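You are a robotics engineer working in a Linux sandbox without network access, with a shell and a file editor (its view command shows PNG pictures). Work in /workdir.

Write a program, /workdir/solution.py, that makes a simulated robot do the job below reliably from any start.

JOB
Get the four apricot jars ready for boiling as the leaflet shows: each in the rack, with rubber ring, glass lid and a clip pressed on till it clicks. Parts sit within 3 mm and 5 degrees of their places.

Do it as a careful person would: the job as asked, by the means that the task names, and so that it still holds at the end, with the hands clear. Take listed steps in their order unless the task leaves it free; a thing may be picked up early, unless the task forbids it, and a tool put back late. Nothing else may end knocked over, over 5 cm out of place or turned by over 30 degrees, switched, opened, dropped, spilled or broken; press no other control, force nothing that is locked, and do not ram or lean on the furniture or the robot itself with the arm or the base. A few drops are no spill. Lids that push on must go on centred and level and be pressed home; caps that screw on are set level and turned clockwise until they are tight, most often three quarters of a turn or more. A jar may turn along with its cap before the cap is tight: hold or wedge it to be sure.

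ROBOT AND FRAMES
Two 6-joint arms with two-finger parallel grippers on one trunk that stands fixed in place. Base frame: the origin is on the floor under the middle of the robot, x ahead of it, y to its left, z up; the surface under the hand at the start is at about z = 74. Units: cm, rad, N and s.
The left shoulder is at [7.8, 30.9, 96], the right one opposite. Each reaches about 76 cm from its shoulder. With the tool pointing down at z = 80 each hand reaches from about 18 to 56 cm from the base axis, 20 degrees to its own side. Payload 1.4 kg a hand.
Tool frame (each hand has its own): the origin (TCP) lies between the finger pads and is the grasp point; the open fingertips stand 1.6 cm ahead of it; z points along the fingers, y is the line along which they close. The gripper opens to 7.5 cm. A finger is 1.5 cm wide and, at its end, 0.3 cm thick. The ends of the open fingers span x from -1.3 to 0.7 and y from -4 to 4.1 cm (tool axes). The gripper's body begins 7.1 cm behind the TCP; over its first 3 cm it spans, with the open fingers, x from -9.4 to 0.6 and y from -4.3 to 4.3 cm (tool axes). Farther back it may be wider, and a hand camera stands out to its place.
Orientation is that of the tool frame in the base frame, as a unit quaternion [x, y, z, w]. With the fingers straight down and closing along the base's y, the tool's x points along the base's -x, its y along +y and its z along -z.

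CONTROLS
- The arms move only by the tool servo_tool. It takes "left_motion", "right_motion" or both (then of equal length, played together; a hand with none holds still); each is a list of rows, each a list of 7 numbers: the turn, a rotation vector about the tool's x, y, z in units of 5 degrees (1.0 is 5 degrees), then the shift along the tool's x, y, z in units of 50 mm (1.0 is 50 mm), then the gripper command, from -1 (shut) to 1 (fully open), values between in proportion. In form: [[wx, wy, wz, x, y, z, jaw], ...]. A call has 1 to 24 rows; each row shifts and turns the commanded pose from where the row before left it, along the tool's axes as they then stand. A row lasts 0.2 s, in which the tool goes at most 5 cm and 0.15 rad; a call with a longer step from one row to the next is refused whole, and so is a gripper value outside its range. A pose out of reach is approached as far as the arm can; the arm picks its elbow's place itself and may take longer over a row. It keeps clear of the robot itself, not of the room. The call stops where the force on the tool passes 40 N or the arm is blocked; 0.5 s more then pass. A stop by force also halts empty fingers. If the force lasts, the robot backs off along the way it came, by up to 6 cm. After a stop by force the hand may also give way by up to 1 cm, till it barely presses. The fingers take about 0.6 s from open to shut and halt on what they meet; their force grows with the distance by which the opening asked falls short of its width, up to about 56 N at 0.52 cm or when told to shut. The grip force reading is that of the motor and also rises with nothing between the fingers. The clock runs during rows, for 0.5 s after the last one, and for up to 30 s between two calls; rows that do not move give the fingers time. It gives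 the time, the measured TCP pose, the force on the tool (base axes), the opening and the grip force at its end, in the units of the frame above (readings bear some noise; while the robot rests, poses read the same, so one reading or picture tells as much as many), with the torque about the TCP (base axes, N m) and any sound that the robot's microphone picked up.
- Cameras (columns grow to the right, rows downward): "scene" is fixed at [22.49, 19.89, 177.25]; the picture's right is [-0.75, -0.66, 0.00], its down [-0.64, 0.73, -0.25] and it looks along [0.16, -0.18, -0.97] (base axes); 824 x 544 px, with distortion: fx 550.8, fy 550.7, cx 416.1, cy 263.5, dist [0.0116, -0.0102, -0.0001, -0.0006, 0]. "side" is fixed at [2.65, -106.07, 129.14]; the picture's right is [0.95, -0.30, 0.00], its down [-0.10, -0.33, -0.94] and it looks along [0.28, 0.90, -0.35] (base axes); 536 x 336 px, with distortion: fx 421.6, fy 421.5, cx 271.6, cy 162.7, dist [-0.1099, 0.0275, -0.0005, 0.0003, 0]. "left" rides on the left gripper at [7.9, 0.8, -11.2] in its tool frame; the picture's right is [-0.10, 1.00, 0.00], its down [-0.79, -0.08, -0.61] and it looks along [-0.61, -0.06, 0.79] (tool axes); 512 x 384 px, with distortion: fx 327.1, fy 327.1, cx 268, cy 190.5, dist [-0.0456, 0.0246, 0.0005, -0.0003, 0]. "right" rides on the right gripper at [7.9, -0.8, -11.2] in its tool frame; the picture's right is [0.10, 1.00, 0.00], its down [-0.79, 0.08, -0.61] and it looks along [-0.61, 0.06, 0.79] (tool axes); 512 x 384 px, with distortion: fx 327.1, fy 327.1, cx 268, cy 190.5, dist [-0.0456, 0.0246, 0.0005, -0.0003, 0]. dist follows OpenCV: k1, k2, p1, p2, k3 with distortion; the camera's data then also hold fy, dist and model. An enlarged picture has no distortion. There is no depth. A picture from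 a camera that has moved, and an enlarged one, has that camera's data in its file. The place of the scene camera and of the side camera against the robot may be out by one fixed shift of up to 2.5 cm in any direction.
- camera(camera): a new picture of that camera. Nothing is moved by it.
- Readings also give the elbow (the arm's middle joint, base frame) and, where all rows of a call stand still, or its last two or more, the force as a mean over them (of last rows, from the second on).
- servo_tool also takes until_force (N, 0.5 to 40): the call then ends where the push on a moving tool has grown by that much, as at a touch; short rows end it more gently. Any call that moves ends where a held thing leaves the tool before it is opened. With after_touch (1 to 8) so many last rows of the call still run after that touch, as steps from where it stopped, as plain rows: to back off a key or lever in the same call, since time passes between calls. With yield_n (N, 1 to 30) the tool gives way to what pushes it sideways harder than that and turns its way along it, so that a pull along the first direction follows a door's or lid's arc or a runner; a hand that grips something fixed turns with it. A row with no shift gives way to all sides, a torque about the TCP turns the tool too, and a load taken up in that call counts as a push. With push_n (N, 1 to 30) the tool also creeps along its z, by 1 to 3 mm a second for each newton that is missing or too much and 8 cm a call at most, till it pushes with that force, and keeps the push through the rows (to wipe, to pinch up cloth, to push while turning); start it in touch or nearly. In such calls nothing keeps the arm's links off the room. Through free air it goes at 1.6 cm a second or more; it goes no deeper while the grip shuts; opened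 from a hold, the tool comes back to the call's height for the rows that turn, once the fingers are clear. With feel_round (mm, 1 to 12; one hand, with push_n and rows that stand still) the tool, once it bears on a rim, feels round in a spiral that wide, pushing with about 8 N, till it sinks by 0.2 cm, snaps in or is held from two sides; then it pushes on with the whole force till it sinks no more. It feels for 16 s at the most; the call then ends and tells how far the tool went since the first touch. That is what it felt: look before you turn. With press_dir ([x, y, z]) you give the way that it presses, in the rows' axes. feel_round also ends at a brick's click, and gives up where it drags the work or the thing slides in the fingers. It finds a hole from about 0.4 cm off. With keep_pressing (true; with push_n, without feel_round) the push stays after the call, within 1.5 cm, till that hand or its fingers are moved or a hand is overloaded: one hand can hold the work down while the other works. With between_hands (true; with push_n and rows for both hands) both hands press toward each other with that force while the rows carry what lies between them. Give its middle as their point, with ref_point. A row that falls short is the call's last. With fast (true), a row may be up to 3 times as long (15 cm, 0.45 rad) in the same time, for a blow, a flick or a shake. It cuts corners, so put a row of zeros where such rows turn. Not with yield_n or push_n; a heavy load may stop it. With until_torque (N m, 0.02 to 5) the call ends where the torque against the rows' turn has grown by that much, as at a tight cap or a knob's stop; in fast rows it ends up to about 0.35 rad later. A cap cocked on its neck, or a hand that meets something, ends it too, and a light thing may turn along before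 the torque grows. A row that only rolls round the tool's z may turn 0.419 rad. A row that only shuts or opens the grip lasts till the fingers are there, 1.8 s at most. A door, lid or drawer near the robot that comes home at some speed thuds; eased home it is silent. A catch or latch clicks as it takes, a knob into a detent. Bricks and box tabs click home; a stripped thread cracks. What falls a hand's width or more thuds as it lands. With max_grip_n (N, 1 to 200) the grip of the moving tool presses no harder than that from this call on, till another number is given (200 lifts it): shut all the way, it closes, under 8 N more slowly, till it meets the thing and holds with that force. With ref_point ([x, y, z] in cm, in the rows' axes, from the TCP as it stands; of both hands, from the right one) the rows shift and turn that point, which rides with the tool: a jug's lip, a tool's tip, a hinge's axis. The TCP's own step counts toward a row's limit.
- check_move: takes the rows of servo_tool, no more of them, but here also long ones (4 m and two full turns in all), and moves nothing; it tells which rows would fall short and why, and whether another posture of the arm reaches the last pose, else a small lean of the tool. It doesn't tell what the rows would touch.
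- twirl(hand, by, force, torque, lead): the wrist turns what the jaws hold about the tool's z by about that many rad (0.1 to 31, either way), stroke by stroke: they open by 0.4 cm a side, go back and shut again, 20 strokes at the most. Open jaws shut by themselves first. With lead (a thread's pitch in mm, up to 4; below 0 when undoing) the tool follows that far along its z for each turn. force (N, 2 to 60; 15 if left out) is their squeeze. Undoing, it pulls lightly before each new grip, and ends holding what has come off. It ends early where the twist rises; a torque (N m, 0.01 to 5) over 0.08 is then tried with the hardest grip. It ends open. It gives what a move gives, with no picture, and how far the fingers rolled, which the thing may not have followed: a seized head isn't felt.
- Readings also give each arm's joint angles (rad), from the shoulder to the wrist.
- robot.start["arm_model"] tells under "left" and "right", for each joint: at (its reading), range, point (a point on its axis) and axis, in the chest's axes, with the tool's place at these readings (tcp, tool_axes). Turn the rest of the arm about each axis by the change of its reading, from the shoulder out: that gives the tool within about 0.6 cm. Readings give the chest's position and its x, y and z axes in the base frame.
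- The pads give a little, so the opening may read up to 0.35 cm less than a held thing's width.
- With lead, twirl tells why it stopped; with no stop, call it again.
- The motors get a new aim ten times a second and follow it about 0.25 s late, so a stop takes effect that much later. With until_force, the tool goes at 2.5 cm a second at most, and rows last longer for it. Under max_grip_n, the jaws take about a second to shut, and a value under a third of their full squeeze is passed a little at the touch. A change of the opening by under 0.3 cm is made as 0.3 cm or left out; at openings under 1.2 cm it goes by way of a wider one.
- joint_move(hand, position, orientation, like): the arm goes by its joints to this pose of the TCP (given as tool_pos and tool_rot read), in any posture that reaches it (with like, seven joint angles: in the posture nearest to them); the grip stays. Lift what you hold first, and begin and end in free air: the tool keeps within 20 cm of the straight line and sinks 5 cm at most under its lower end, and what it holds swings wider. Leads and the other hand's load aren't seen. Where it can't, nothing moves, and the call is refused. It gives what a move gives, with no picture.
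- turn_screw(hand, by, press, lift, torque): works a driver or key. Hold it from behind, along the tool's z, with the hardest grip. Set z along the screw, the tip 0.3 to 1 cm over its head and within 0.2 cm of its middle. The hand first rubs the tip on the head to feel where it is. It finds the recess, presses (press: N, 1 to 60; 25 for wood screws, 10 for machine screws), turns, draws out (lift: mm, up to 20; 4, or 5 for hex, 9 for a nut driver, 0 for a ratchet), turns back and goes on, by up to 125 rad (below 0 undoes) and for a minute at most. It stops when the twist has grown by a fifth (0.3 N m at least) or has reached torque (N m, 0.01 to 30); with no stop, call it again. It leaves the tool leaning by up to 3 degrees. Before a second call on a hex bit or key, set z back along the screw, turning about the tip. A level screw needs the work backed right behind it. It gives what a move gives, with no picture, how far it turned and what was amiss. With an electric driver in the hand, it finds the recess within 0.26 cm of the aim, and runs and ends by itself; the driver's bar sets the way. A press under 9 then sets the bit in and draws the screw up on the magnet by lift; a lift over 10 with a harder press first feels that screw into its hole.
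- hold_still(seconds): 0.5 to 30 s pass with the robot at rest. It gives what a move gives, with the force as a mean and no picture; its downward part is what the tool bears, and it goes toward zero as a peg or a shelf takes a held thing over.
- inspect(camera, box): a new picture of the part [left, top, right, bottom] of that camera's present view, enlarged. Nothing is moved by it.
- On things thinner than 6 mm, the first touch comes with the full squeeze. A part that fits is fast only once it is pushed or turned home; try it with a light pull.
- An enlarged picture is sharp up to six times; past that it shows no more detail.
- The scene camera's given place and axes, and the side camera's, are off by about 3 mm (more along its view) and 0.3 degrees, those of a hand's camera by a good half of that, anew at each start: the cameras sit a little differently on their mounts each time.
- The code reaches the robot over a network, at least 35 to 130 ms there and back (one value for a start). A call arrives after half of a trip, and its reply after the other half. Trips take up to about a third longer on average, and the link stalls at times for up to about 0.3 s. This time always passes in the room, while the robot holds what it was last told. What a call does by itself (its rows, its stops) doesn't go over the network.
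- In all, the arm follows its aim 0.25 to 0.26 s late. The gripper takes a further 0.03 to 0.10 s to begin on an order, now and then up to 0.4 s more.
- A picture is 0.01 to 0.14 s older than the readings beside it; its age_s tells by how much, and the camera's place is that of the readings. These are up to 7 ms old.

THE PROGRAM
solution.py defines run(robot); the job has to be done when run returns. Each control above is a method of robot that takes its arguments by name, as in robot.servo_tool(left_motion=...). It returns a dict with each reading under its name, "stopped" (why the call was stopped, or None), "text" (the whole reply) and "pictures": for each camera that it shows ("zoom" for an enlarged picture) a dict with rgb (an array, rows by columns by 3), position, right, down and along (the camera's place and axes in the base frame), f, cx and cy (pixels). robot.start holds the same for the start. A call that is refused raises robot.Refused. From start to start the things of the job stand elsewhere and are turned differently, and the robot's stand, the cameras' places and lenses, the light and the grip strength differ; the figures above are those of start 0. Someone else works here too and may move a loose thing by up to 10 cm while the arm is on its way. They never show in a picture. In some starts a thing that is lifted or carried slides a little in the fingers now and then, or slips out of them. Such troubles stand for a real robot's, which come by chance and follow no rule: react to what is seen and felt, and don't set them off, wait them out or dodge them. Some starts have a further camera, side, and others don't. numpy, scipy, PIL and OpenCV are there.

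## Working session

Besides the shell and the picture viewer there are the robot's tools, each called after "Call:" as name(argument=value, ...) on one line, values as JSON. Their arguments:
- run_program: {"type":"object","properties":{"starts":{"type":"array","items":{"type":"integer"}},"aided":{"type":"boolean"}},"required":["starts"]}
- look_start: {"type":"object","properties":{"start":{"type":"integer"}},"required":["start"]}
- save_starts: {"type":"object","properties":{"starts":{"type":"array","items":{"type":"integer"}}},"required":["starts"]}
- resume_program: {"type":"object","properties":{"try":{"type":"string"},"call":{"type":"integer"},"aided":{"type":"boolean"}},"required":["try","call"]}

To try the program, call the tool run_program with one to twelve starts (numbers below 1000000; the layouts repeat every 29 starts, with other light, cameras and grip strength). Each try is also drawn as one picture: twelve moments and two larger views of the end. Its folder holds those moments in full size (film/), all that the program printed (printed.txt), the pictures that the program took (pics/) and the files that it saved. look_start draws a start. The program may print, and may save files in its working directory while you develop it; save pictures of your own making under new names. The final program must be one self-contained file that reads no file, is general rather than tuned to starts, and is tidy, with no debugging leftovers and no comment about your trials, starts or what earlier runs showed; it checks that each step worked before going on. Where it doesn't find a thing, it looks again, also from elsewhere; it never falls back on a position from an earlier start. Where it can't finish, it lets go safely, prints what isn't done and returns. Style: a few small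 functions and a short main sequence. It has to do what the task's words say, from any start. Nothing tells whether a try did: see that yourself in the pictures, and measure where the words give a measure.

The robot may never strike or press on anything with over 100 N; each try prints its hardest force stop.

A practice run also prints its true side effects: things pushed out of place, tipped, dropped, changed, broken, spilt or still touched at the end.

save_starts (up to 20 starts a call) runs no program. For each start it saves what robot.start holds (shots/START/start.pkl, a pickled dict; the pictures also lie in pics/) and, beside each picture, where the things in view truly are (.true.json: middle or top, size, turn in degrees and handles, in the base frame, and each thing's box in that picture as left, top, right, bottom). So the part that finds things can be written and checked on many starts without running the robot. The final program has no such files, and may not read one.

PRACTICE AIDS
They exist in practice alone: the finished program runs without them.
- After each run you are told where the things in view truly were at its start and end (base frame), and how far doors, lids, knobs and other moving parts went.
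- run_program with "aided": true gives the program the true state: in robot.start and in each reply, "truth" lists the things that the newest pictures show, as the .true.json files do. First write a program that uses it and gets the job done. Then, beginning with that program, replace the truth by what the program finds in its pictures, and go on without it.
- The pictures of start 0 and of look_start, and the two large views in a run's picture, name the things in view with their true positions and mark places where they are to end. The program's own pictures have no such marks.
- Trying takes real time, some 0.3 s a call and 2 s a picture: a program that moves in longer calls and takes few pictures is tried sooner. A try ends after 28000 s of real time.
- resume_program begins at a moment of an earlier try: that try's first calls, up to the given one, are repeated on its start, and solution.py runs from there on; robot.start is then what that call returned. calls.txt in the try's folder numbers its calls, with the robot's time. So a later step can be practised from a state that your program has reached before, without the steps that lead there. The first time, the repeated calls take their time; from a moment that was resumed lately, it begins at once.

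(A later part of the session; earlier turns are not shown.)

```bash
cd /workdir && ls && wc -l src/*.py && cat src/p1_geom.py src/p2_rack.py src/p3_arm.py
```

```text
dev
log.txt
ov
pics
runs
shots
solution.py
src
start0
tmp
  125 src/p1_geom.py
  109 src/p2_rack.py
  235 src/p3_arm.py
   89 src/p4_room.py
  170 src/p5_see.py
  214 src/p6_survey.py
  256 src/p7_plan.py
  356 src/p8_skills.py
   37 src/p9_main.py
 1591 total
import collections
import contextlib
import itertools

import cv2
import numpy as np
from numpy.linalg import inv, norm
from scipy.optimize import least_squares
from scipy.spatial import cKDTree
from scipy.spatial.transform import Rotation

X, Y, Z = np.eye(3)
DEG = np.pi / 180
TABLE = 74.0
MAT = TABLE + 0.8
PLATE = TABLE + 0.9


class Trouble(Exception):
    """A step did not work out; the caller looks again and retries."""


# ---------------------------------------------------------------- geometry

def pose(R=np.eye(3), p=(0, 0, 0)):
    T = np.eye(4)
    T[:3, :3], T[:3, 3] = R, p
    return T


def shift(p):
    return pose(p=p)


def rot(vector):
    return cv2.Rodrigues(np.array(vector, float))[0]


def turn(vector):
    return pose(rot(vector))


def rotvec(T):
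    return Rotation.from_matrix(T[:3, :3]).as_rotvec()


def apply(T, points):
    return np.asarray(points) @ T[:3, :3].T + T[:3, 3]


def unit(v):
    return v / (norm(v, axis=-1, keepdims=True) + 1e-12)


def wrap(angle, period=2 * np.pi):
    return (angle + period / 2) % period - period / 2


def heading(v):
    return np.arctan2(v[1], v[0])


def between(A, B, t):
    R = A[:3, :3] @ rot(t * rotvec(A[:3, :3].T @ B[:3, :3]))
    return pose(R, (1 - t) * A[:3, 3] + t * B[:3, 3])


def aim(yaw, lean, p=(0, 0, 0)):
    """Tool pose with the fingers down, leant forward (camera lower) towards the heading yaw."""
    return pose(rot(Z * yaw) @ rot(Y * (np.pi - lean)), p)


# ---------------------------------------------------------------- pictures

class View:
    """A picture together with the pose of its camera."""

    def __init__(self, picture, T=None, white=(0, 0, 0)):
        self.picture, self.rgb, self.white, self.cache = picture, picture["rgb"], white, {}
        self.f = picture["f"]
        self.K = np.array([[self.f, 0, picture["cx"]], [0, picture.get("fy", self.f), picture["cy"]], [0, 0, 1]])
        self.dist = np.array(picture.get("dist", np.zeros(5)), float)
        self.given = pose(np.array([picture[k] for k in ("right", "down", "along")]).T, picture["position"])
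        self.T = self.given if T is None else T

    def project(self, points):
        c = (np.asarray(points) - self.T[:3, 3]) @ self.T[:3, :3]
        depth = np.maximum(c[..., 2], 0.5)
        u, v = c[..., 0] / depth, c[..., 1] / depth
        if self.dist.any():
            k1, k2, p1, p2 = self.dist[:4]
            r2 = np.minimum(u * u + v * v, 2.0)
            k = 1 + r2 * (k1 + k2 * r2)
            u, v = u * k + 2 * p1 * u * v + p2 * (r2 + 2 * u * u), v * k + p1 * (r2 + 2 * v * v) + 2 * p2 * u * v
        return np.stack([u * self.K[0, 0] + self.K[0, 2], v * self.K[1, 1] + self.K[1, 2]], -1)

    def rays(self, pixels):
        flat = cv2.undistortPoints(np.reshape(pixels, (-1, 1, 2)).astype(float), self.K, self.dist)[:, 0]
        return np.c_[flat, np.ones(len(flat))] @ self.T[:3, :3].T

    def at_height(self, pixels, z):
        d = self.rays(pixels)
        return self.T[:3, 3] + d * ((z - self.T[2, 3]) / d[:, 2])[:, None]

    def inside(self, pixels, border=0):
        h, w = self.rgb.shape[:2]
        return ((pixels >= border) & (pixels <= np.array([w, h]) - 1 - border)).all(-1)

    def scale(self, point):
        """Pixels per cm at a point."""
        return self.f / max((point - self.T[:3, 3]) @ self.T[:3, 2], 1.0)

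    def box(self, points):
        h, w = self.rgb.shape[:2]
        pixels = self.project(points)
        low = np.clip(pixels.min(0), 0, [w - 24, h - 24])
        high = np.clip(pixels.max(0), low + 24, [w, h])
        return [int(v) for v in (*low, *high)]

    def plan(self, frame, half, density):
        """The picture redrawn on the xy plane of a frame: column along x, row along y."""
        x, y = [(np.arange(int(2 * h * density)) / density - h) for h in np.broadcast_to(half, 2)]
        grid = np.stack(np.broadcast_arrays(x[None], y[:, None], 0.0), -1)
        pixels = self.project(apply(frame, grid)).astype(np.float32)
        return cv2.remap(self.rgb, pixels[..., 0], pixels[..., 1], cv2.INTER_LINEAR)


# ---------------------------------------------------------------- the rack's holes

PITCH = np.array([1.6, 1.4])
PATTERN_RADIUS = 10.3
HOLES = np.array([(i + j % 2 / 2, j) for i in range(-8, 9) for j in range(-8, 9)]) * PITCH
HOLES = HOLES[norm(HOLES, axis=1) < PATTERN_RADIUS]
DISC = np.c_[HOLES, np.zeros(len(HOLES))]
HOLDERS = np.array([(x, y, 0.0) for x in (-5.0, 5.0) for y in (-5.0, 5.0)])


def dark_dots(view, frame, half, density=20, roundness=0.95):
    """Centres (frame's xy) of the dark spots that are as large as the rack's holes."""
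    grey = cv2.GaussianBlur(cv2.cvtColor(view.plan(frame, half, density), cv2.COLOR_RGB2GRAY), (0, 0), 0.04 * density)
    size = int(1.0 * density) | 1
    ground = cv2.morphologyEx(grey, cv2.MORPH_CLOSE, cv2.getStructuringElement(cv2.MORPH_ELLIPSE, (size, size)))
    dots = []
    for outline in cv2.findContours(np.uint8(grey < 0.7 * ground), cv2.RETR_LIST, cv2.CHAIN_APPROX_NONE)[0]:
        m = cv2.moments(outline)
        if 0.1 < m["m00"] / density ** 2 < 0.6:
            small, large = np.linalg.eigvalsh([[m["mu20"], m["mu11"]], [m["mu11"], m["mu02"]]])
            if small > 0.45 * large and m["m00"] ** 2 > roundness * 4 * np.pi * np.sqrt(small * large):
                dots.append((m["m10"] / m["m00"], m["m01"] / m["m00"]))
    return np.reshape(dots, (-1, 2)) / density - half


def nearest_knot(points):
    row = np.round(points[:, 1] / PITCH[1])
    column = np.round(points[:, 0] / PITCH[0] - row % 2 / 2) + row % 2 / 2
    return np.c_[column, row] * PITCH


def grow_lattice(dots, seed):
    """Knots of the hole pattern, counted from the seed, for the dots that belong to it."""
    flat = dots - dots[seed]
    distance = norm(flat, axis=1)
    for reach in (2.0, 3.6, 5.5, 8, 12, 25):
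        knots = nearest_knot(flat)
        good = (distance < reach) & (norm(knots - flat, axis=1) < (0.4 if reach < 3 else 0.25))
        if good.sum() < 3:
            break
        terms = np.c_[dots, np.ones(len(dots))]
        if good.sum() >= 20:
            terms = np.c_[terms, dots ** 2, dots.prod(1)]
        flat = terms @ np.linalg.lstsq(terms[good], knots[good], rcond=None)[0]
    knots = nearest_knot(flat)
    return knots, (norm(knots - flat, axis=1) < 0.12) & good


def match_holes(view, rack, trust):
    """Holes (rack frame) and their pixels. The less the trust in the view's pose, the more the pattern's rim counts."""
    dots = dark_dots(view, rack, 14.0)
    if len(dots) < 8:
        return None
    gaps = cKDTree(dots).query(dots, 5)[0][:, 1:]
    seeds = np.argsort(np.abs(gaps - 1.6).sum(1))[:4]
    knots, good, seed = max(((*grow_lattice(dots, s), s) for s in seeds), key=lambda grown: grown[1].sum())
    if good.sum() < 8:
        return None
    knots, dots = knots[good], dots[good]
    offset = np.median(dots - knots, axis=0)
    knots = knots + max(HOLES, key=lambda o: (norm(knots + o, axis=1) < PATTERN_RADIUS).sum() - trust * norm(o - offset))
    keep = norm(knots, axis=1) < PATTERN_RADIUS
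    lifted = np.zeros((keep.sum(), 1))
    return np.c_[knots[keep], lifted], view.project(apply(rack, np.c_[dots[keep], lifted]))


def camera_from_holes(view, rack, holes, pixels):
    """The camera pose that explains the pixels, and the weight (6 x 6) of a turn and shift in its own axes."""
    points = apply(rack, holes)

    def errors(x):
        return (View(view.picture, view.T @ pose(rot(x[:3]), x[3:])).project(points) - pixels).ravel()

    fit = least_squares(errors, np.zeros(6), loss="soft_l1", f_scale=0.3)
    return view.T @ pose(rot(fit.x[:3]), fit.x[3:]), fit.jac.T @ fit.jac / max(0.25, fit.fun.std()) ** 2


def rough_rack(view):
    """Middle of the densest patch of holes in a whole picture."""
    frame, half = shift((45, 10, PLATE)), np.array([36.0, 50.0])
    dots = dark_dots(view, frame, half, density=12, roundness=0.9)
    if len(dots) < 30:
        return None
    tree = cKDTree(dots)
    dots = dots[(np.abs(tree.query(dots, 4)[0][:, 1:] - 1.6) < 0.25).all(1)]
    if len(dots) < 15:
        return None
    crowd = max(cKDTree(dots).query_ball_point(dots, 11), key=len)
    return apply(frame, np.r_[(dots[crowd].min(0) + dots[crowd].max(0)) / 2, 0])


def fit_rack(view, middle):
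    """Rack pose (x from handle to handle) as seen from a camera of known attitude; its height is left free."""
    dots = dark_dots(view, shift(middle), 14.0)
    if len(dots) < 20:
        return None
    pairs = cKDTree(dots).query_pairs(1.9, output_type="ndarray")
    steps = dots[pairs[:, 0]] - dots[pairs[:, 1]]
    yaw = np.angle(np.exp(6j * heading(steps.T)).sum()) / 6
    fits = []
    for start in yaw + np.arange(3) * 60 * DEG:
        match = match_holes(view, pose(rot(Z * start), middle), trust=0.05)
        if match is not None and len(match[0]) >= 20:
            fit = least_squares(lambda x: (view.project(apply(pose(rot(Z * x[3]), x[:3]), match[0])) - match[1]).ravel(),
                                np.r_[middle, start], loss="soft_l1", f_scale=0.5)
            fits.append((fit.cost / len(match[0]), pose(rot(Z * fit.x[3]), fit.x[:3])))
    return min(fits, key=lambda f: f[0])[1] if fits else None


# ---------------------------------------------------------------- the arms

SHOULDER_OUT, UPPER_ARM, FOREARM, WRIST = 2.0, 26.4, np.array([-6.0, 0, 24.5]), 7.4
HAND = np.array([4.4, 0, 16.63])
LOWEST = np.array([-2.4, -1.45, 0.45, -1.47, -1.47, -2.0])
HIGHEST = np.array([2.4, 1.98, 2.95, 1.47, 1.47, 2.0])
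FRICTION = np.array([0.005, 0.026, 0.019, 0.016, 0.014, 0.012])
BREAKAWAY = np.array([0.015, 0.03, 0.035, 0, 0, 0])
STROKE = [1, 3, 4, 5]
OPEN = 7.5
# Expected size of the errors: joint zeros, sag, backlash, place of the arm, turn and shift of the hand.
ERROR_SIZE = np.r_[[0.02, 0.04, 0.04, 0.05, 0.05, 0.05], [0.01] * 5, [0.002] * 6, [1.5, 1.5, 0.7], [0.01] * 3, [0.15] * 3]


def forward(u, base):
    R = rot(Z * u[0])
    p = base + R @ X * SHOULDER_OUT
    for angle, link in zip(u[1:4], (Z * UPPER_ARM, FOREARM, Z * WRIST)):
        R = R @ rot(Y * angle)
        p = p + R @ link
    R = R @ rot(X * u[4]) @ rot(Z * u[5])
    return pose(R, p + R @ HAND)


def inverse(T, base):
    """Joint angles for a tool pose, or None if it is too far."""
    w = T[:3, 3] - T[:3, :3] @ HAND - base
    swing = heading(w)
    R = rot(-Z * swing) @ T[:3, :3]
    pitch = np.arctan2(R[0, 2], R[2, 2]) % (2 * np.pi)
    r, z = np.hypot(*w[:2]) - SHOULDER_OUT - WRIST * np.sin(pitch), w[2] - WRIST * np.cos(pitch)
    fore = norm(FOREARM)
    bend = (r * r + z * z - UPPER_ARM ** 2 - fore ** 2) / (2 * UPPER_ARM * fore)
    if abs(bend) > 1:
        return None
    shoulder = np.arctan2(r, z) - np.arctan2(fore * np.sqrt(1 - bend ** 2), UPPER_ARM + fore * bend)
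    elbow = np.arccos(bend) - np.arctan2(FOREARM[0], FOREARM[2])
    return np.array([swing, shoulder, elbow, pitch - shoulder - elbow,
                     -np.arcsin(np.clip(R[1, 2], -1, 1)), np.arctan2(R[1, 0], R[1, 1])])


def bending(u, slack, error):
    """How far the links stand from the motors' angles."""
    upper, fore, hand = np.sin(np.cumsum(u[1:4]) - [0, 0.24, 0])
    sideways = np.sin(u[4]) * np.cos(u[1:4].sum())
    sag = error[6:11]
    return (error[:6] + error[11:17] * slack
            + [0, sag[0] * (upper - 0.5) + sag[1] * (fore - 1), sag[2] * (fore - 1), sag[3] * hand, sag[4] * sideways, 0])


class Arm:
    """One arm. Its poses are true poses in the room, not the motors' readings."""

    def __init__(self, robot, side):
        self.robot, self.side = robot, side
        self.base = np.array(robot.start["chest position"]) + robot.start["arm_model"][side]["point"][0]
        self.base[2] = robot.start["chest position"][2]
        self.error = np.zeros(len(ERROR_SIZE))
        self.sightings = []
        self.way, self.slack, self.lead = np.zeros(6), np.zeros(6), {1: FRICTION, -1: -FRICTION}
        self.asked, self.white = OPEN, np.zeros(3)
        self.load, self.grip, self.source = None, None, None
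        self.take(robot.start)
        self.command, self.unsure = self.read, True
        self.wide = View(robot.start["pictures"][side])
        self.mount = inv(self.read) @ self.wide.given

    def take(self, reply):
        self.reply = reply
        self.read = pose(Rotation.from_quat(reply[self.side + "_tool_rot"]).as_matrix(), reply[self.side + "_tool_pos"])
        self.u = inverse(self.read, self.base)
        if self.u is None:
            sign = 1 if self.side == "right" else -1
            angles = np.delete(reply[self.side + "_joint angles"], 2) - np.eye(6)[4] * np.pi / 2
            self.u = angles * [sign, 1, 1, 1, sign, sign]
        self.width = reply[self.side + "_width"]

    def model(self, u, slack, error):
        return forward(u + bending(u, slack, error), self.base + error[17:20]) @ pose(rot(error[20:23]), error[23:26])

    @property
    def T(self):
        return self.model(self.u, self.slack, self.error)

    def solve(self, T, margin=0.0):
        """Motor angles that put the tool at T, or None."""
        error = self.error
        u = inverse(T @ inv(pose(rot(error[20:23]), error[23:26])), self.base + error[17:20])
        if u is None:
            return None
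        u = u - bending(u - error[:6], self.slack, error)
        return u if (u > LOWEST + margin).all() and (u < HIGHEST - margin).all() else None

    def misfit(self, sighting, error):
        u, slack, seen, root = sighting
        gap = seen @ self.model(u, slack, error) @ self.mount
        return root @ np.r_[cv2.Rodrigues(gap[:3, :3])[0].ravel(), gap[:3, 3]]

    def learn(self, camera, weight):
        """Refit the arm's errors to one more sighting of its camera's true pose."""
        spread = inv(weight) + np.diag([0.0015] * 3 + [0.06] * 3) ** 2
        self.sightings.append((self.u, self.slack, inv(camera), np.linalg.cholesky(inv(spread)).T))
        self.error = self.refit(self.sightings).x

    def refit(self, sightings):
        return least_squares(lambda error: np.concatenate([error / ERROR_SIZE] + [self.misfit(s, error) for s in sightings]),
                             self.error, x_scale=ERROR_SIZE, max_nfev=6)

    def look(self, points=None):
        """A picture from the hand's camera, enlarged on the given points."""
        self.wide.T = self.T @ self.mount
        if points is None:
            return View(self.robot.camera(camera=self.side)["pictures"][self.side], self.wide.T, self.white)
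        return View(self.robot.inspect(camera=self.side, box=self.wide.box(points))["pictures"]["zoom"], self.wide.T, self.white)

    def line(self, start, goal, speed):
        """Joint angles along a straight line that starts and ends gently."""
        A, B = forward(start, self.base), forward(goal, self.base)
        spin = (goal[0] - goal[5]) - (start[0] - start[5])
        spin += wrap(heading(B[:3, 1]) - heading(A[:3, 1]) - spin) if abs(A[2, 1]) + abs(B[2, 1]) < 0.7 else 0
        level = pose(rot(-Z * spin) @ B[:3, :3], B[:3, 3])
        length = max(norm(B[:3, 3] - A[:3, 3]), 36 * np.hypot(spin, norm(rotvec(inv(A) @ level))))
        count = int(1.3 * length / speed) + 2
        steps = np.arange(1, count + 1) / count
        steps -= 0.8 * np.sin(2 * np.pi * steps) / (2 * np.pi) * min(1.0, 4 / count + 0.3)
        path = []
        for t in steps:
            T = between(A, level, t)
            path.append(inverse(pose(rot(Z * spin * t) @ T[:3, :3], T[:3, 3]), self.base))
        if any(u is None or (u < np.minimum(LOWEST, start) - 0.04).any() or (u > np.maximum(HIGHEST, start) + 0.04).any()
               for u in path):
            return [start + t * (goal - start) for t in steps]
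        return path

    def send(self, poses, **options):
        """Lead the commanded pose through poses; tells whether the robot stopped short."""
        jaw = 2 * self.asked / OPEN - 1
        rows = []
        for goal in poses:
            start, step = self.command, inv(self.command) @ goal
            parts = int(max(norm(step[:3, 3]) / 4.8, norm(rotvec(step)) / 0.145)) + 1
            for k in range(parts):
                T = between(start, goal, (k + 1) / parts)
                step, self.command = inv(self.command) @ T, T
                rows.append([float(v) for v in (*rotvec(step) / (5 * DEG), *step[:3, 3] / 5, jaw)])
        for k in range(0, len(rows), 24):
            self.take(self.robot.servo_tool(**{self.side + "_motion": rows[k:k + 24]}, **options))
            stopped = self.reply["stopped"] or "out of reach" in self.reply["text"]
            if stopped or "push_n" in options:
                self.command, self.unsure = self.read, True
                return stopped
        return False

    def follow(self, path, **options):
        """Run along joint angles, adding to each command what the joint's friction takes away."""
        start, last, way, run, poses = self.u, self.u, self.way, np.zeros(6), []
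        for u in path:
            step = np.where(np.abs(u - last) > 0.0007, u - last, 0)
            run = np.where(step * way < 0, 0, run) + np.abs(step)
            way, last = np.where(step == 0, way, np.sign(step)), last + step
            command = last + (self.lead[1] * (1 + way) + self.lead[-1] * (1 - way)) / 2
            command[2] = max(command[2], 0.3)
            poses.append(forward(command, self.base))
        stopped = self.send(poses + poses[-1:], **options)
        self.slack = np.where((np.abs(self.u - start) > 0.002) | (run > 0.02), way, self.slack)
        self.way = way * [1, 0, 0, 1, 1, 1]
        if not stopped and not options:
            for side in (1, -1):
                lesson = (way == side) * (run > BREAKAWAY) * 0.7 * np.clip(last - self.u, -0.02, 0.02)
                self.lead[side] = np.clip(self.lead[side] + lesson, side * FRICTION - 0.03, side * FRICTION + 0.03)
        return stopped

    def path(self, goals, speed=3.5):
        """Joint angles along straight lines through the goals (speed in cm a row)."""
        path = [self.u]
        for T in goals:
            u = self.solve(T, -0.04)
            if u is None:
                raise Trouble("the %s hand cannot reach %s" % (self.side, T[:3, 3].round(1)))
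            path += self.line(path[-1], u, speed)
        return path[1:]

    def go(self, *goals, speed=3.5, **options):
        return self.follow(self.path(goals, speed), **options)

    def bend(self, start, T, point, joints):
        """Angles that bring a point of the hand to its place at T by the given joints alone."""
        u, level = start.copy(), [1, 1, 1 in joints]
        for _ in range(3):
            slack = np.where(np.abs(u - start) > 0.002, np.sign(u - start), self.slack)

            def gap(u):
                now = self.model(u, slack, self.error)
                return np.r_[(apply(T, point) - apply(now, point)) * level,
                             cv2.Rodrigues(T[:3, :3] @ now[:3, :3].T)[0].ravel() * [1, 1, 5]]

            J = np.array([gap(u) - gap(u + np.eye(6)[j] * 1e-4) for j in joints]).T / 1e-4
            u[joints] += np.linalg.lstsq(J, gap(u), rcond=None)[0]
        return u

    def above(self, T, point, height):
        """The pose from which a stroke of that height ends at T."""
        u = self.solve(T, -0.04)
        if u is None:
            raise Trouble("the %s hand cannot reach %s" % (self.side, T[:3, 3].round(1)))
        u = self.bend(u, shift(Z * height) @ T, point, STROKE)
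        return self.model(np.clip(u, LOWEST, HIGHEST), self.slack, self.error)

    def stroke(self, T, point=(0, 0, 0), speed=1.0, **options):
        """A short, exact way up or down. The elbow sticks and slips in small moves, so it stays put."""
        goal = self.bend(self.u, T, point, STROKE)
        count = int(norm(self.miss(T, point)) / speed) + 1
        return self.follow([self.u + (goal - self.u) * (k + 1) / count for k in range(count)], **options)

    def trim(self, T, point=(0, 0, 0), within=0.07, tries=4):
        """Take out what is left of the level miss with the wrist alone."""
        for _ in range(tries):
            if norm(self.miss(T, point)[:2]) < within and abs(rotvec(T @ inv(self.T))[2]) < 1.0 * DEG:
                break
            self.follow([self.bend(self.u, T, point, STROKE[1:])])

    def miss(self, T, point=(0, 0, 0)):
        return apply(T, point) - apply(self.T, point)

    def jaws(self, width, force=200, rows=1):
        self.asked = float(np.clip(width, 0, OPEN))
        self.send([self.command] * rows, max_grip_n=force)

    def resync(self):
        """In free air: command the present pose outright, so that the command is known again."""
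        self.unsure = False
        self.take(self.robot.joint_move(hand=self.side, position=self.command[:3, 3].tolist(),
                                        orientation=Rotation.from_matrix(self.command[:3, :3]).as_quat().tolist()))
```

```bash
cd /workdir && cat src/p4_room.py src/p5_see.py
```

```text
# ---------------------------------------------------------------- the things and the room they leave

def circle(radius, z, count=48):
    angles = np.arange(count) * 2 * np.pi / count
    return np.c_[radius * np.cos(angles), radius * np.sin(angles), np.full(count, z)]


def polyline(corners, step):
    """Middles and spans of short pieces of a line through the corners."""
    points, spans = [], []
    for a, b in zip(corners, corners[1:]):
        count = max(1, round(norm(b - a) / step))
        points += [a + (b - a) * (k + 0.5) / count for k in range(count)]
        spans += [(b - a) / count] * count
    return np.array(points), np.array(spans)


# A jar's origin is at its foot, a ring's and a lid's in the middle, a clip's where it bears on the lid.
# A clip's x runs from leg to leg and its y across the strip.
RIM, JAR_TOP, RING_HOLE, PEG, STRIP = 2.9, 8.4, 2.35, 2.07, 0.8
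CLIP = np.array([(0.62, 0, 0), (1.44, 0, 0.76), (2.47, 0, 0.76), (3.19, 0, 0.16), (3.19, 0, -1.82), (3.05, 0, -2.13), (3.33, 0, -2.5)])
CLIP = np.r_[CLIP[::-1] * [-1, 1, 1], CLIP]
FINGER = np.array([(0.65, 0.9, -1.59), (0.65, 0.75, -1.19), (0.65, 0.25, 1.52), (0.65, -0.03, 1.4), (-0.48, 0, 1.54), (-2.11, 0.03, -0.28)])
FINGERS = [(FINGER + Y * OPEN / 2) * [1, side, 1] for side in (1, -1)]
SHAPE = {
    "fingers": np.concatenate(FINGERS),
    "jar": np.concatenate([circle(RIM, z, 20) for z in np.linspace(0, 7.5, 7)] + [circle(r, JAR_TOP, 16) for r in (1.2, 2.3)]),
    "ring": np.r_[circle(RIM, 0.15, 24), circle(RIM, -0.15, 24), circle(1.3, 0, 8)],
    "lid": np.r_[circle(RIM, 0.6, 24), circle(RIM, -0.6, 24), circle(1.5, 0.6, 12)],
    "clip": np.concatenate([polyline(CLIP + Y * y, 0.6)[0] for y in (-STRIP, STRIP)]),
}
SEAT = {"jar": 0.0, "ring": 7.65, "lid": 8.4, "clip": 9.1}
RACK_SHAPE = np.concatenate([circle(3.4, 3.0, 20) + holder for holder in HOLDERS] + [
    polyline(np.array([(x, -3, 4.0), (x, 3, 4.0)]), 0.7)[0] for x in (-11.8, 11.8)])
TRUNK = np.array([(x, y, z) for y in np.arange(-43, 44, 2.0)
                  for x, z in [(16.8, z) for z in (78, 81, 84)] + [(x, 86.8) for x in (16.8, 14, 11, 8)]])
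TRUNK = np.concatenate([TRUNK] + [circle(6.0, z, 16) + (7.8, y, 0) for y in (-30.9, 30.9) for z in np.arange(89, 105, 2.5)])
# Boxes (low and high corner) round the hand, mirrored in y; those of the fingers count from their inner faces.
FINGER_BOXES = np.array([[(-1.2, 0, 0), (0.7, 0.5, 1.57)], [(-2.6, 0, -1.5), (0.8, 0.8, 0)],
                         [(-4.3, 0, -3.5), (0.8, 1.6, -1.5)], [(-7, 0, -7), (0.8, 2.3, -3.5)]])
BODY_BOXES = np.array([[(-9.4, 0, -10), (0.8, 4.8, -7)], [(-8, 0, -14), (-0.8, 3.6, -10)],
                       [(-13, 0, -26), (3, 8, -14)], [(0, 0, -13), (9.6, 2.3, -9.8)]])
HAND_SHAPE = np.concatenate([np.mgrid[tuple(slice(a, b, 1j * (int((b - a) / 2.5) + 2)) for a, b in box.T)].reshape(3, -1).T * [1, side, 1]
                             for box in np.r_[FINGER_BOXES, BODY_BOXES] for side in (1, -1)])
CUBE = np.array(list(itertools.product((-1, 1), repeat=3)))


class Thing:
    def __init__(self, kind, T, score=0.0, colour=1.0):
        self.kind, self.T, self.score, self.colour, self.holder = kind, T, score, colour, None

    @property
    def points(self):
        return apply(self.T, SHAPE[self.kind])

    @property
    def middle(self):
        return self.points.mean(0)

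    @property
    def foot(self):
        return np.r_[self.middle[:2], self.points[:, 2].min()]

    @property
    def tilt(self):
        return np.arccos(np.clip(self.T[2, 2], -1, 1))


def clash(thing, other):
    """Whether two things would have to share their room, so that one of them is an illusion."""
    apart = thing.middle - other.middle
    if other.holder is not None and thing.kind != other.kind and apart[2] > -1 and thing.colour > 0.06:
        return False
    return norm(apart[:2]) < 1.5 + sum(part.kind != "clip" for part in (thing, other))


def clearance(T, opening, obstacles):
    """Least distance from the fingers and from the rest of the hand at T to the obstacle points."""
    near = (obstacles - T[:3, 3]) @ T[:3, :3]
    near = near[norm(near - [-2, 0, -10], axis=1) < 24]
    near[:, 1] = np.abs(near[:, 1])
    boxes = np.r_[FINGER_BOXES + Y * opening / 2, BODY_BOXES]
    outside = np.maximum(boxes[:, :1] - near, near - boxes[:, 1:])
    gaps = (norm(np.maximum(outside, 0), axis=2) + np.minimum(outside.max(2), 0)).min(1, initial=9)
    up = T[2, :3]
    lowest = T[2, 3] + np.minimum(BODY_BOXES[:, 0] * up, BODY_BOXES[:, 1] * up)[:, [0, 2]].sum(1) - BODY_BOXES[:, 1, 1] * abs(up[1])
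    return gaps[:4].min(), min(gaps[4:].min(), lowest.min() - MAT + 0.4)


# ---------------------------------------------------------------- fitting outlines to pictures

# Round edges: radius, height, and which way the two faces beside the edge look (0: seen through glass).
ROUND_EDGES = {
    "jar": [(1.96, 8.4, 0, 0), (1.96, 6.5, 0, 0), (RIM, 7.5, 1, 1), (RIM, 7.0, 1, -1), (2.4, 6.2, 1, 0), (2.4, 0.5, 1, -1), (2.8, 0.1, 1, -1)],
    "ring": [(RIM, 0.15, 1, 1), (RIM, -0.15, 1, -1), (RING_HOLE, 0.15, -1, 1), (RING_HOLE, -0.15, -1, -1)],
    "lid": [(RIM, 0.6, 1, 1), (RIM, -0.6, 1, -1), (2.3, 0.6, 0, 0), (2.4, 0.2, 0, 0), (0.78, 0.65, 0, 0)],
}
WALLS = {"jar": [(2.8, 0.4, 6.3), (2.4, 0.5, 6.2)], "ring": [], "lid": [(RIM, -0.5, 0.5)]}
# Cylinders (radius, low, high) whose outlines run just inside and just outside a thing's colour.
PAINT = {"jar": [(2.0, 1.0, 5.8), (2.9, -0.1, 6.8)], "ring": [(2.62, 0.05, 0.1), (3.25, -0.2, 0.2)],
         "lid": [(2.5, 0.3, 0.6), (3.3, -0.6, 0.6)]}
EDGE_LENGTH = {"jar": 60, "ring": 50, "lid": 50, "clip": 30, "fingers": 12}
SHARP_EDGES = {
    "clip": ([polyline(CLIP + Y * y, 0.35) for y in (-STRIP, STRIP)]
             + [polyline([fold - Y * STRIP, fold + Y * STRIP], 0.55) for fold in CLIP]),
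    "fingers": [polyline(finger, 0.15) for finger in FINGERS],
}
RANDOM = np.random.default_rng(0)


def ramp(value, low, high):
    return np.clip((value - low) / (high - low), 0, 1)


def tint(rgb, kind, white):
    """How much each pixel has the colour of that kind of thing, from 0 to 1."""
    r, g, b = np.moveaxis(np.log(cv2.GaussianBlur(np.float32(rgb), (0, 0), 0.8) + 8) - np.float32(white), -1, 0)
    if kind == "jar":
        return ramp(r - b, 0.3, 0.6) * ramp(r - g, 0.1, 0.25) * ramp(g - b - 0.35 * (r - g), -0.02, 0.1)
    if kind == "ring":
        return ramp(r - g, 0.35, 0.6) * ramp(g - b - 0.35 * (r - g), 0.05, -0.08)
    if kind == "lid":
        return ramp(g - (r + b) / 2, 0.06, 0.12) * ramp(g - b, -0.05, 0.03) * ramp(g - b, 0.45, 0.3) * ramp(g - r, 0.0, 0.08)
    if kind == "mat":
        return ramp(b - r, 0.3, 0.45) * ramp(b - g, 0.08, 0.16)
    return np.zeros_like(r)


def edges(rgb):
    """Sharp edges as vectors at twice their angle, faint ones nearly as long as strong ones."""
    logs = cv2.GaussianBlur(np.log(np.float32(rgb) + 20), (0, 0), 0.9)
    gx, gy = [cv2.Sobel(logs, cv2.CV_32F, *order) for order in ((1, 0), (0, 1))]
    field = cv2.GaussianBlur(np.dstack([(gy * gy - gx * gx).sum(2), -2 * (gx * gy).sum(2)]), (0, 0), 0.8)
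    energy = norm(field, axis=2)
    floor = 4 * np.median(energy) + 1e-4
    strength = np.sqrt(energy)
    crest = np.maximum(strength - cv2.GaussianBlur(cv2.erode(strength, np.ones((7, 7))), (0, 0), 2) - 0.5 * np.sqrt(floor), 0)
    return field * (crest / (cv2.dilate(strength, np.ones((5, 5))) + np.sqrt(floor)) * 1.3 / (energy + 1e-9))[..., None]


def arc(eye, radius, z, side, face, rule=np.logical_or):
    points, out = circle(radius, z, int(14 * radius) + 4), circle(1, 0, int(14 * radius) + 4)
    seen = rule(side * ((eye - points) * out).sum(1) >= 0, face * (eye[2] - z) > 0)
    return points[seen], np.cross(Z, out[seen]) * 2 * np.pi * radius / len(points)


def flanks(eye, radius, low, high):
    """The two straight lines in the outline of a cylinder."""
    if norm(eye[:2]) < 1.2 * radius:
        return []
    feet = [rot(Z * (heading(eye) + sign * np.arccos(radius / norm(eye[:2])))) @ X * radius for sign in (1, -1)]
    return [polyline([foot + Z * low, foot + Z * high], 0.45) for foot in feet]


def outline(kind, eye):
    """Short pieces (middles and spans) of the edges seen from an eye, in the thing's own frame."""
    lines = SHARP_EDGES.get(kind) or ([arc(eye, *edge) for edge in ROUND_EDGES[kind]]
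                                      + [line for wall in WALLS[kind] for line in flanks(eye, *wall)])
    return [np.concatenate(part) for part in zip(*lines)]


def marks(view, kind, T):
    """Points of a thing at T with what the picture should hold there: two edge terms and the colour."""
    eye = apply(inv(T), view.T[:3, 3])
    points, spans = outline(kind, eye)
    flat, ends = [view.project(apply(T, p)) @ [1, 1j] / view.scale(T[:3, 3]) for p in (points, points + spans)]
    length, way = np.abs(ends - flat), np.exp(1j * np.angle(ends - flat))
    apart = np.complex64((flat - flat[:, None]) / way[:, None])
    overlap = np.exp(-0.5 * ((apart.real / 0.3) ** 2 + (apart.imag / 0.1) ** 2)) @ length / (0.3 * np.sqrt(2 * np.pi))
    terms = way ** 2 * length / np.maximum(overlap, 1) / EDGE_LENGTH[kind]
    terms = np.c_[terms.real, terms.imag, np.zeros(len(terms))]
    for (radius, low, high), weight in zip(PAINT.get(kind, ()), (0.25, -0.2)):
        lines = [arc(eye, radius, z, 1, face, np.logical_xor) for z, face in ((low, -1), (high, 1))] + flanks(eye, radius, low, high)
        paint = np.concatenate([line[0] for line in lines])
        points, terms = np.r_[points, paint], np.r_[terms, np.tile(Z * weight / len(paint), (len(paint), 1))]
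    return points, np.float32(terms / max(view.inside(view.project(apply(T, points))).mean(), 0.7))


def features(view, kind, blur):
    """The picture's edges and colour, blurred by so many pixels."""
    if "edges" not in view.cache:
        view.cache["edges"] = edges(view.rgb)
    if kind not in view.cache:
        view.cache[kind] = tint(view.rgb, kind, view.white)
    blur = round(max(blur, 0.7), 1)
    if (kind, blur) not in view.cache:
        both = cv2.GaussianBlur(np.float32(np.dstack([view.cache["edges"], view.cache[kind]])), (0, 0), blur)
        both[..., :2] = (both[..., :2] - 0.7 * cv2.blur(both[..., :2], (int(3 * blur + 6) * 2 + 1,) * 2)) * (1 + blur / 4)
        view.cache[kind, blur] = both
    return view.cache[kind, blur]


def fit(view, kind, T, spread, axes=np.eye(3), blurs=(0.12, 0.07, 0.035)):
    """The pose near T that suits the picture best. spread: how far it may be turned and shifted, in the given axes."""
    middle, spread = SHAPE[kind].mean(0), np.asarray(spread, float)
    centre, scale = apply(T, middle), view.scale(apply(T, middle))

    def poses(x):
        R = Rotation.from_rotvec(x[:, :3] @ axes.T).as_matrix() @ T[:3, :3]
        return R, centre + x[:, 3:] @ axes.T - R @ middle

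    def rate(x, points, terms, blur):
        R, p = poses(x)
        pixels = np.float32(view.project(points @ R.transpose(0, 2, 1) + p[:, None]))
        found = cv2.remap(features(view, kind, blur * scale), pixels, None, cv2.INTER_LINEAR)
        return found.reshape(len(x), -1) @ terms.ravel() - 0.004 * ((x / spread) ** 2).sum(1)

    mean, found, ray = np.zeros(6), T, unit(centre - view.T[:3, 3]) @ axes
    for blur in blurs:
        model, weight = marks(view, kind, found), np.diag(1 / spread ** 2 + np.repeat([(1.8 / blur) ** 2, 0.05], 3))
        weight[3:, 3:] += (np.eye(3) - np.outer(ray, ray) * (1 - (3.5 * scale / view.f) ** 2)) / (1.5 * blur) ** 2
        root = np.linalg.cholesky(inv(weight))
        for _ in range(5):
            x = mean + np.r_[np.zeros((1, 6)), RANDOM.standard_normal((99, 6))] @ root.T
            best = x[np.argsort(-rate(x, *model, blur))[:10]]
            moves, mean = best - mean, best.mean(0)
            root = np.linalg.cholesky(0.7 * moves.T @ moves / len(best) + 0.22 * root @ root.T)
        found = pose(*[part[0] for part in poses(mean[None])])
    points, terms = marks(view, kind, found)
    painted = np.float32(view.project(apply(found, points[terms[:, 2] > 0])))
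    colour = cv2.remap(view.cache[kind], painted[None], None, cv2.INTER_LINEAR).mean() if kind in PAINT else 1.0
    return Thing(kind, found, rate(mean[None], points, terms, blurs[-1])[0], colour)


def rests(kind):
    """The ways in which a thing can lie on a level top."""
    if kind == "clip":
        return ([rot(Z * yaw * DEG) @ rot(X * roll * DEG) for yaw in range(0, 360, 12) for roll in (68, 90, 112)]
                + [rot(Z * yaw * DEG) @ rot(X * roll * DEG) for yaw in range(0, 180, 12) for roll in (0, 180)])
    leaning = [rot(axis * 13 * DEG) for axis in circle(1, 0, 8)]
    return [np.eye(3)] + leaning + [rot(axis * np.pi / 2) for axis in circle(1, 0, 30) if kind == "jar"]


def resting(kind, R, spot):
    points = SHAPE[kind] @ R.T
    return pose(R, spot - np.r_[points.mean(0)[:2], points[:, 2].min()])


def search(view, kind, guesses, within, spread, keep=8):
    """Slide each guessed pose over the picture by up to so many cm, then fit the best of them."""
    centre = apply(guesses[0], SHAPE[kind].mean(0))
    step = 0.16 * view.scale(centre)
    size, free = 41, int(within / 0.16)
    grid = np.stack(np.meshgrid(*[np.arange(-size - free, size + free + 1)] * 2), -1) * step + view.project(centre)
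    patch = cv2.remap(features(view, kind, 1.1 * step), np.float32(grid), None, cv2.INTER_LINEAR)
    found = []
    for T in guesses:
        points, terms = marks(view, kind, T)
        cells = np.clip(np.round((view.project(apply(T, points)) - view.project(centre)) / step).astype(int), -size, size) + size
        template = np.zeros((2 * size + 1, 2 * size + 1, 3), np.float32)
        np.add.at(template, (cells[:, 1], cells[:, 0]), terms)
        _, score, _, place = cv2.minMaxLoc(cv2.matchTemplate(patch, template, cv2.TM_CCORR))
        middle = apply(T, SHAPE[kind].mean(0))
        found.append((score, shift(view.at_height(view.project(middle) + (np.array(place) - free) * step, middle[2])[0] - middle) @ T))
    found.sort(key=lambda f: -f[0])
    rough = sorted((fit(view, kind, T, spread, blurs=(0.12, 0.07)) for _, T in found[:keep]), key=lambda thing: -thing.score)
    return max((fit(view, kind, thing.T, spread, blurs=(0.06, 0.035)) for thing in rough[:2]), key=lambda thing: thing.score)
```

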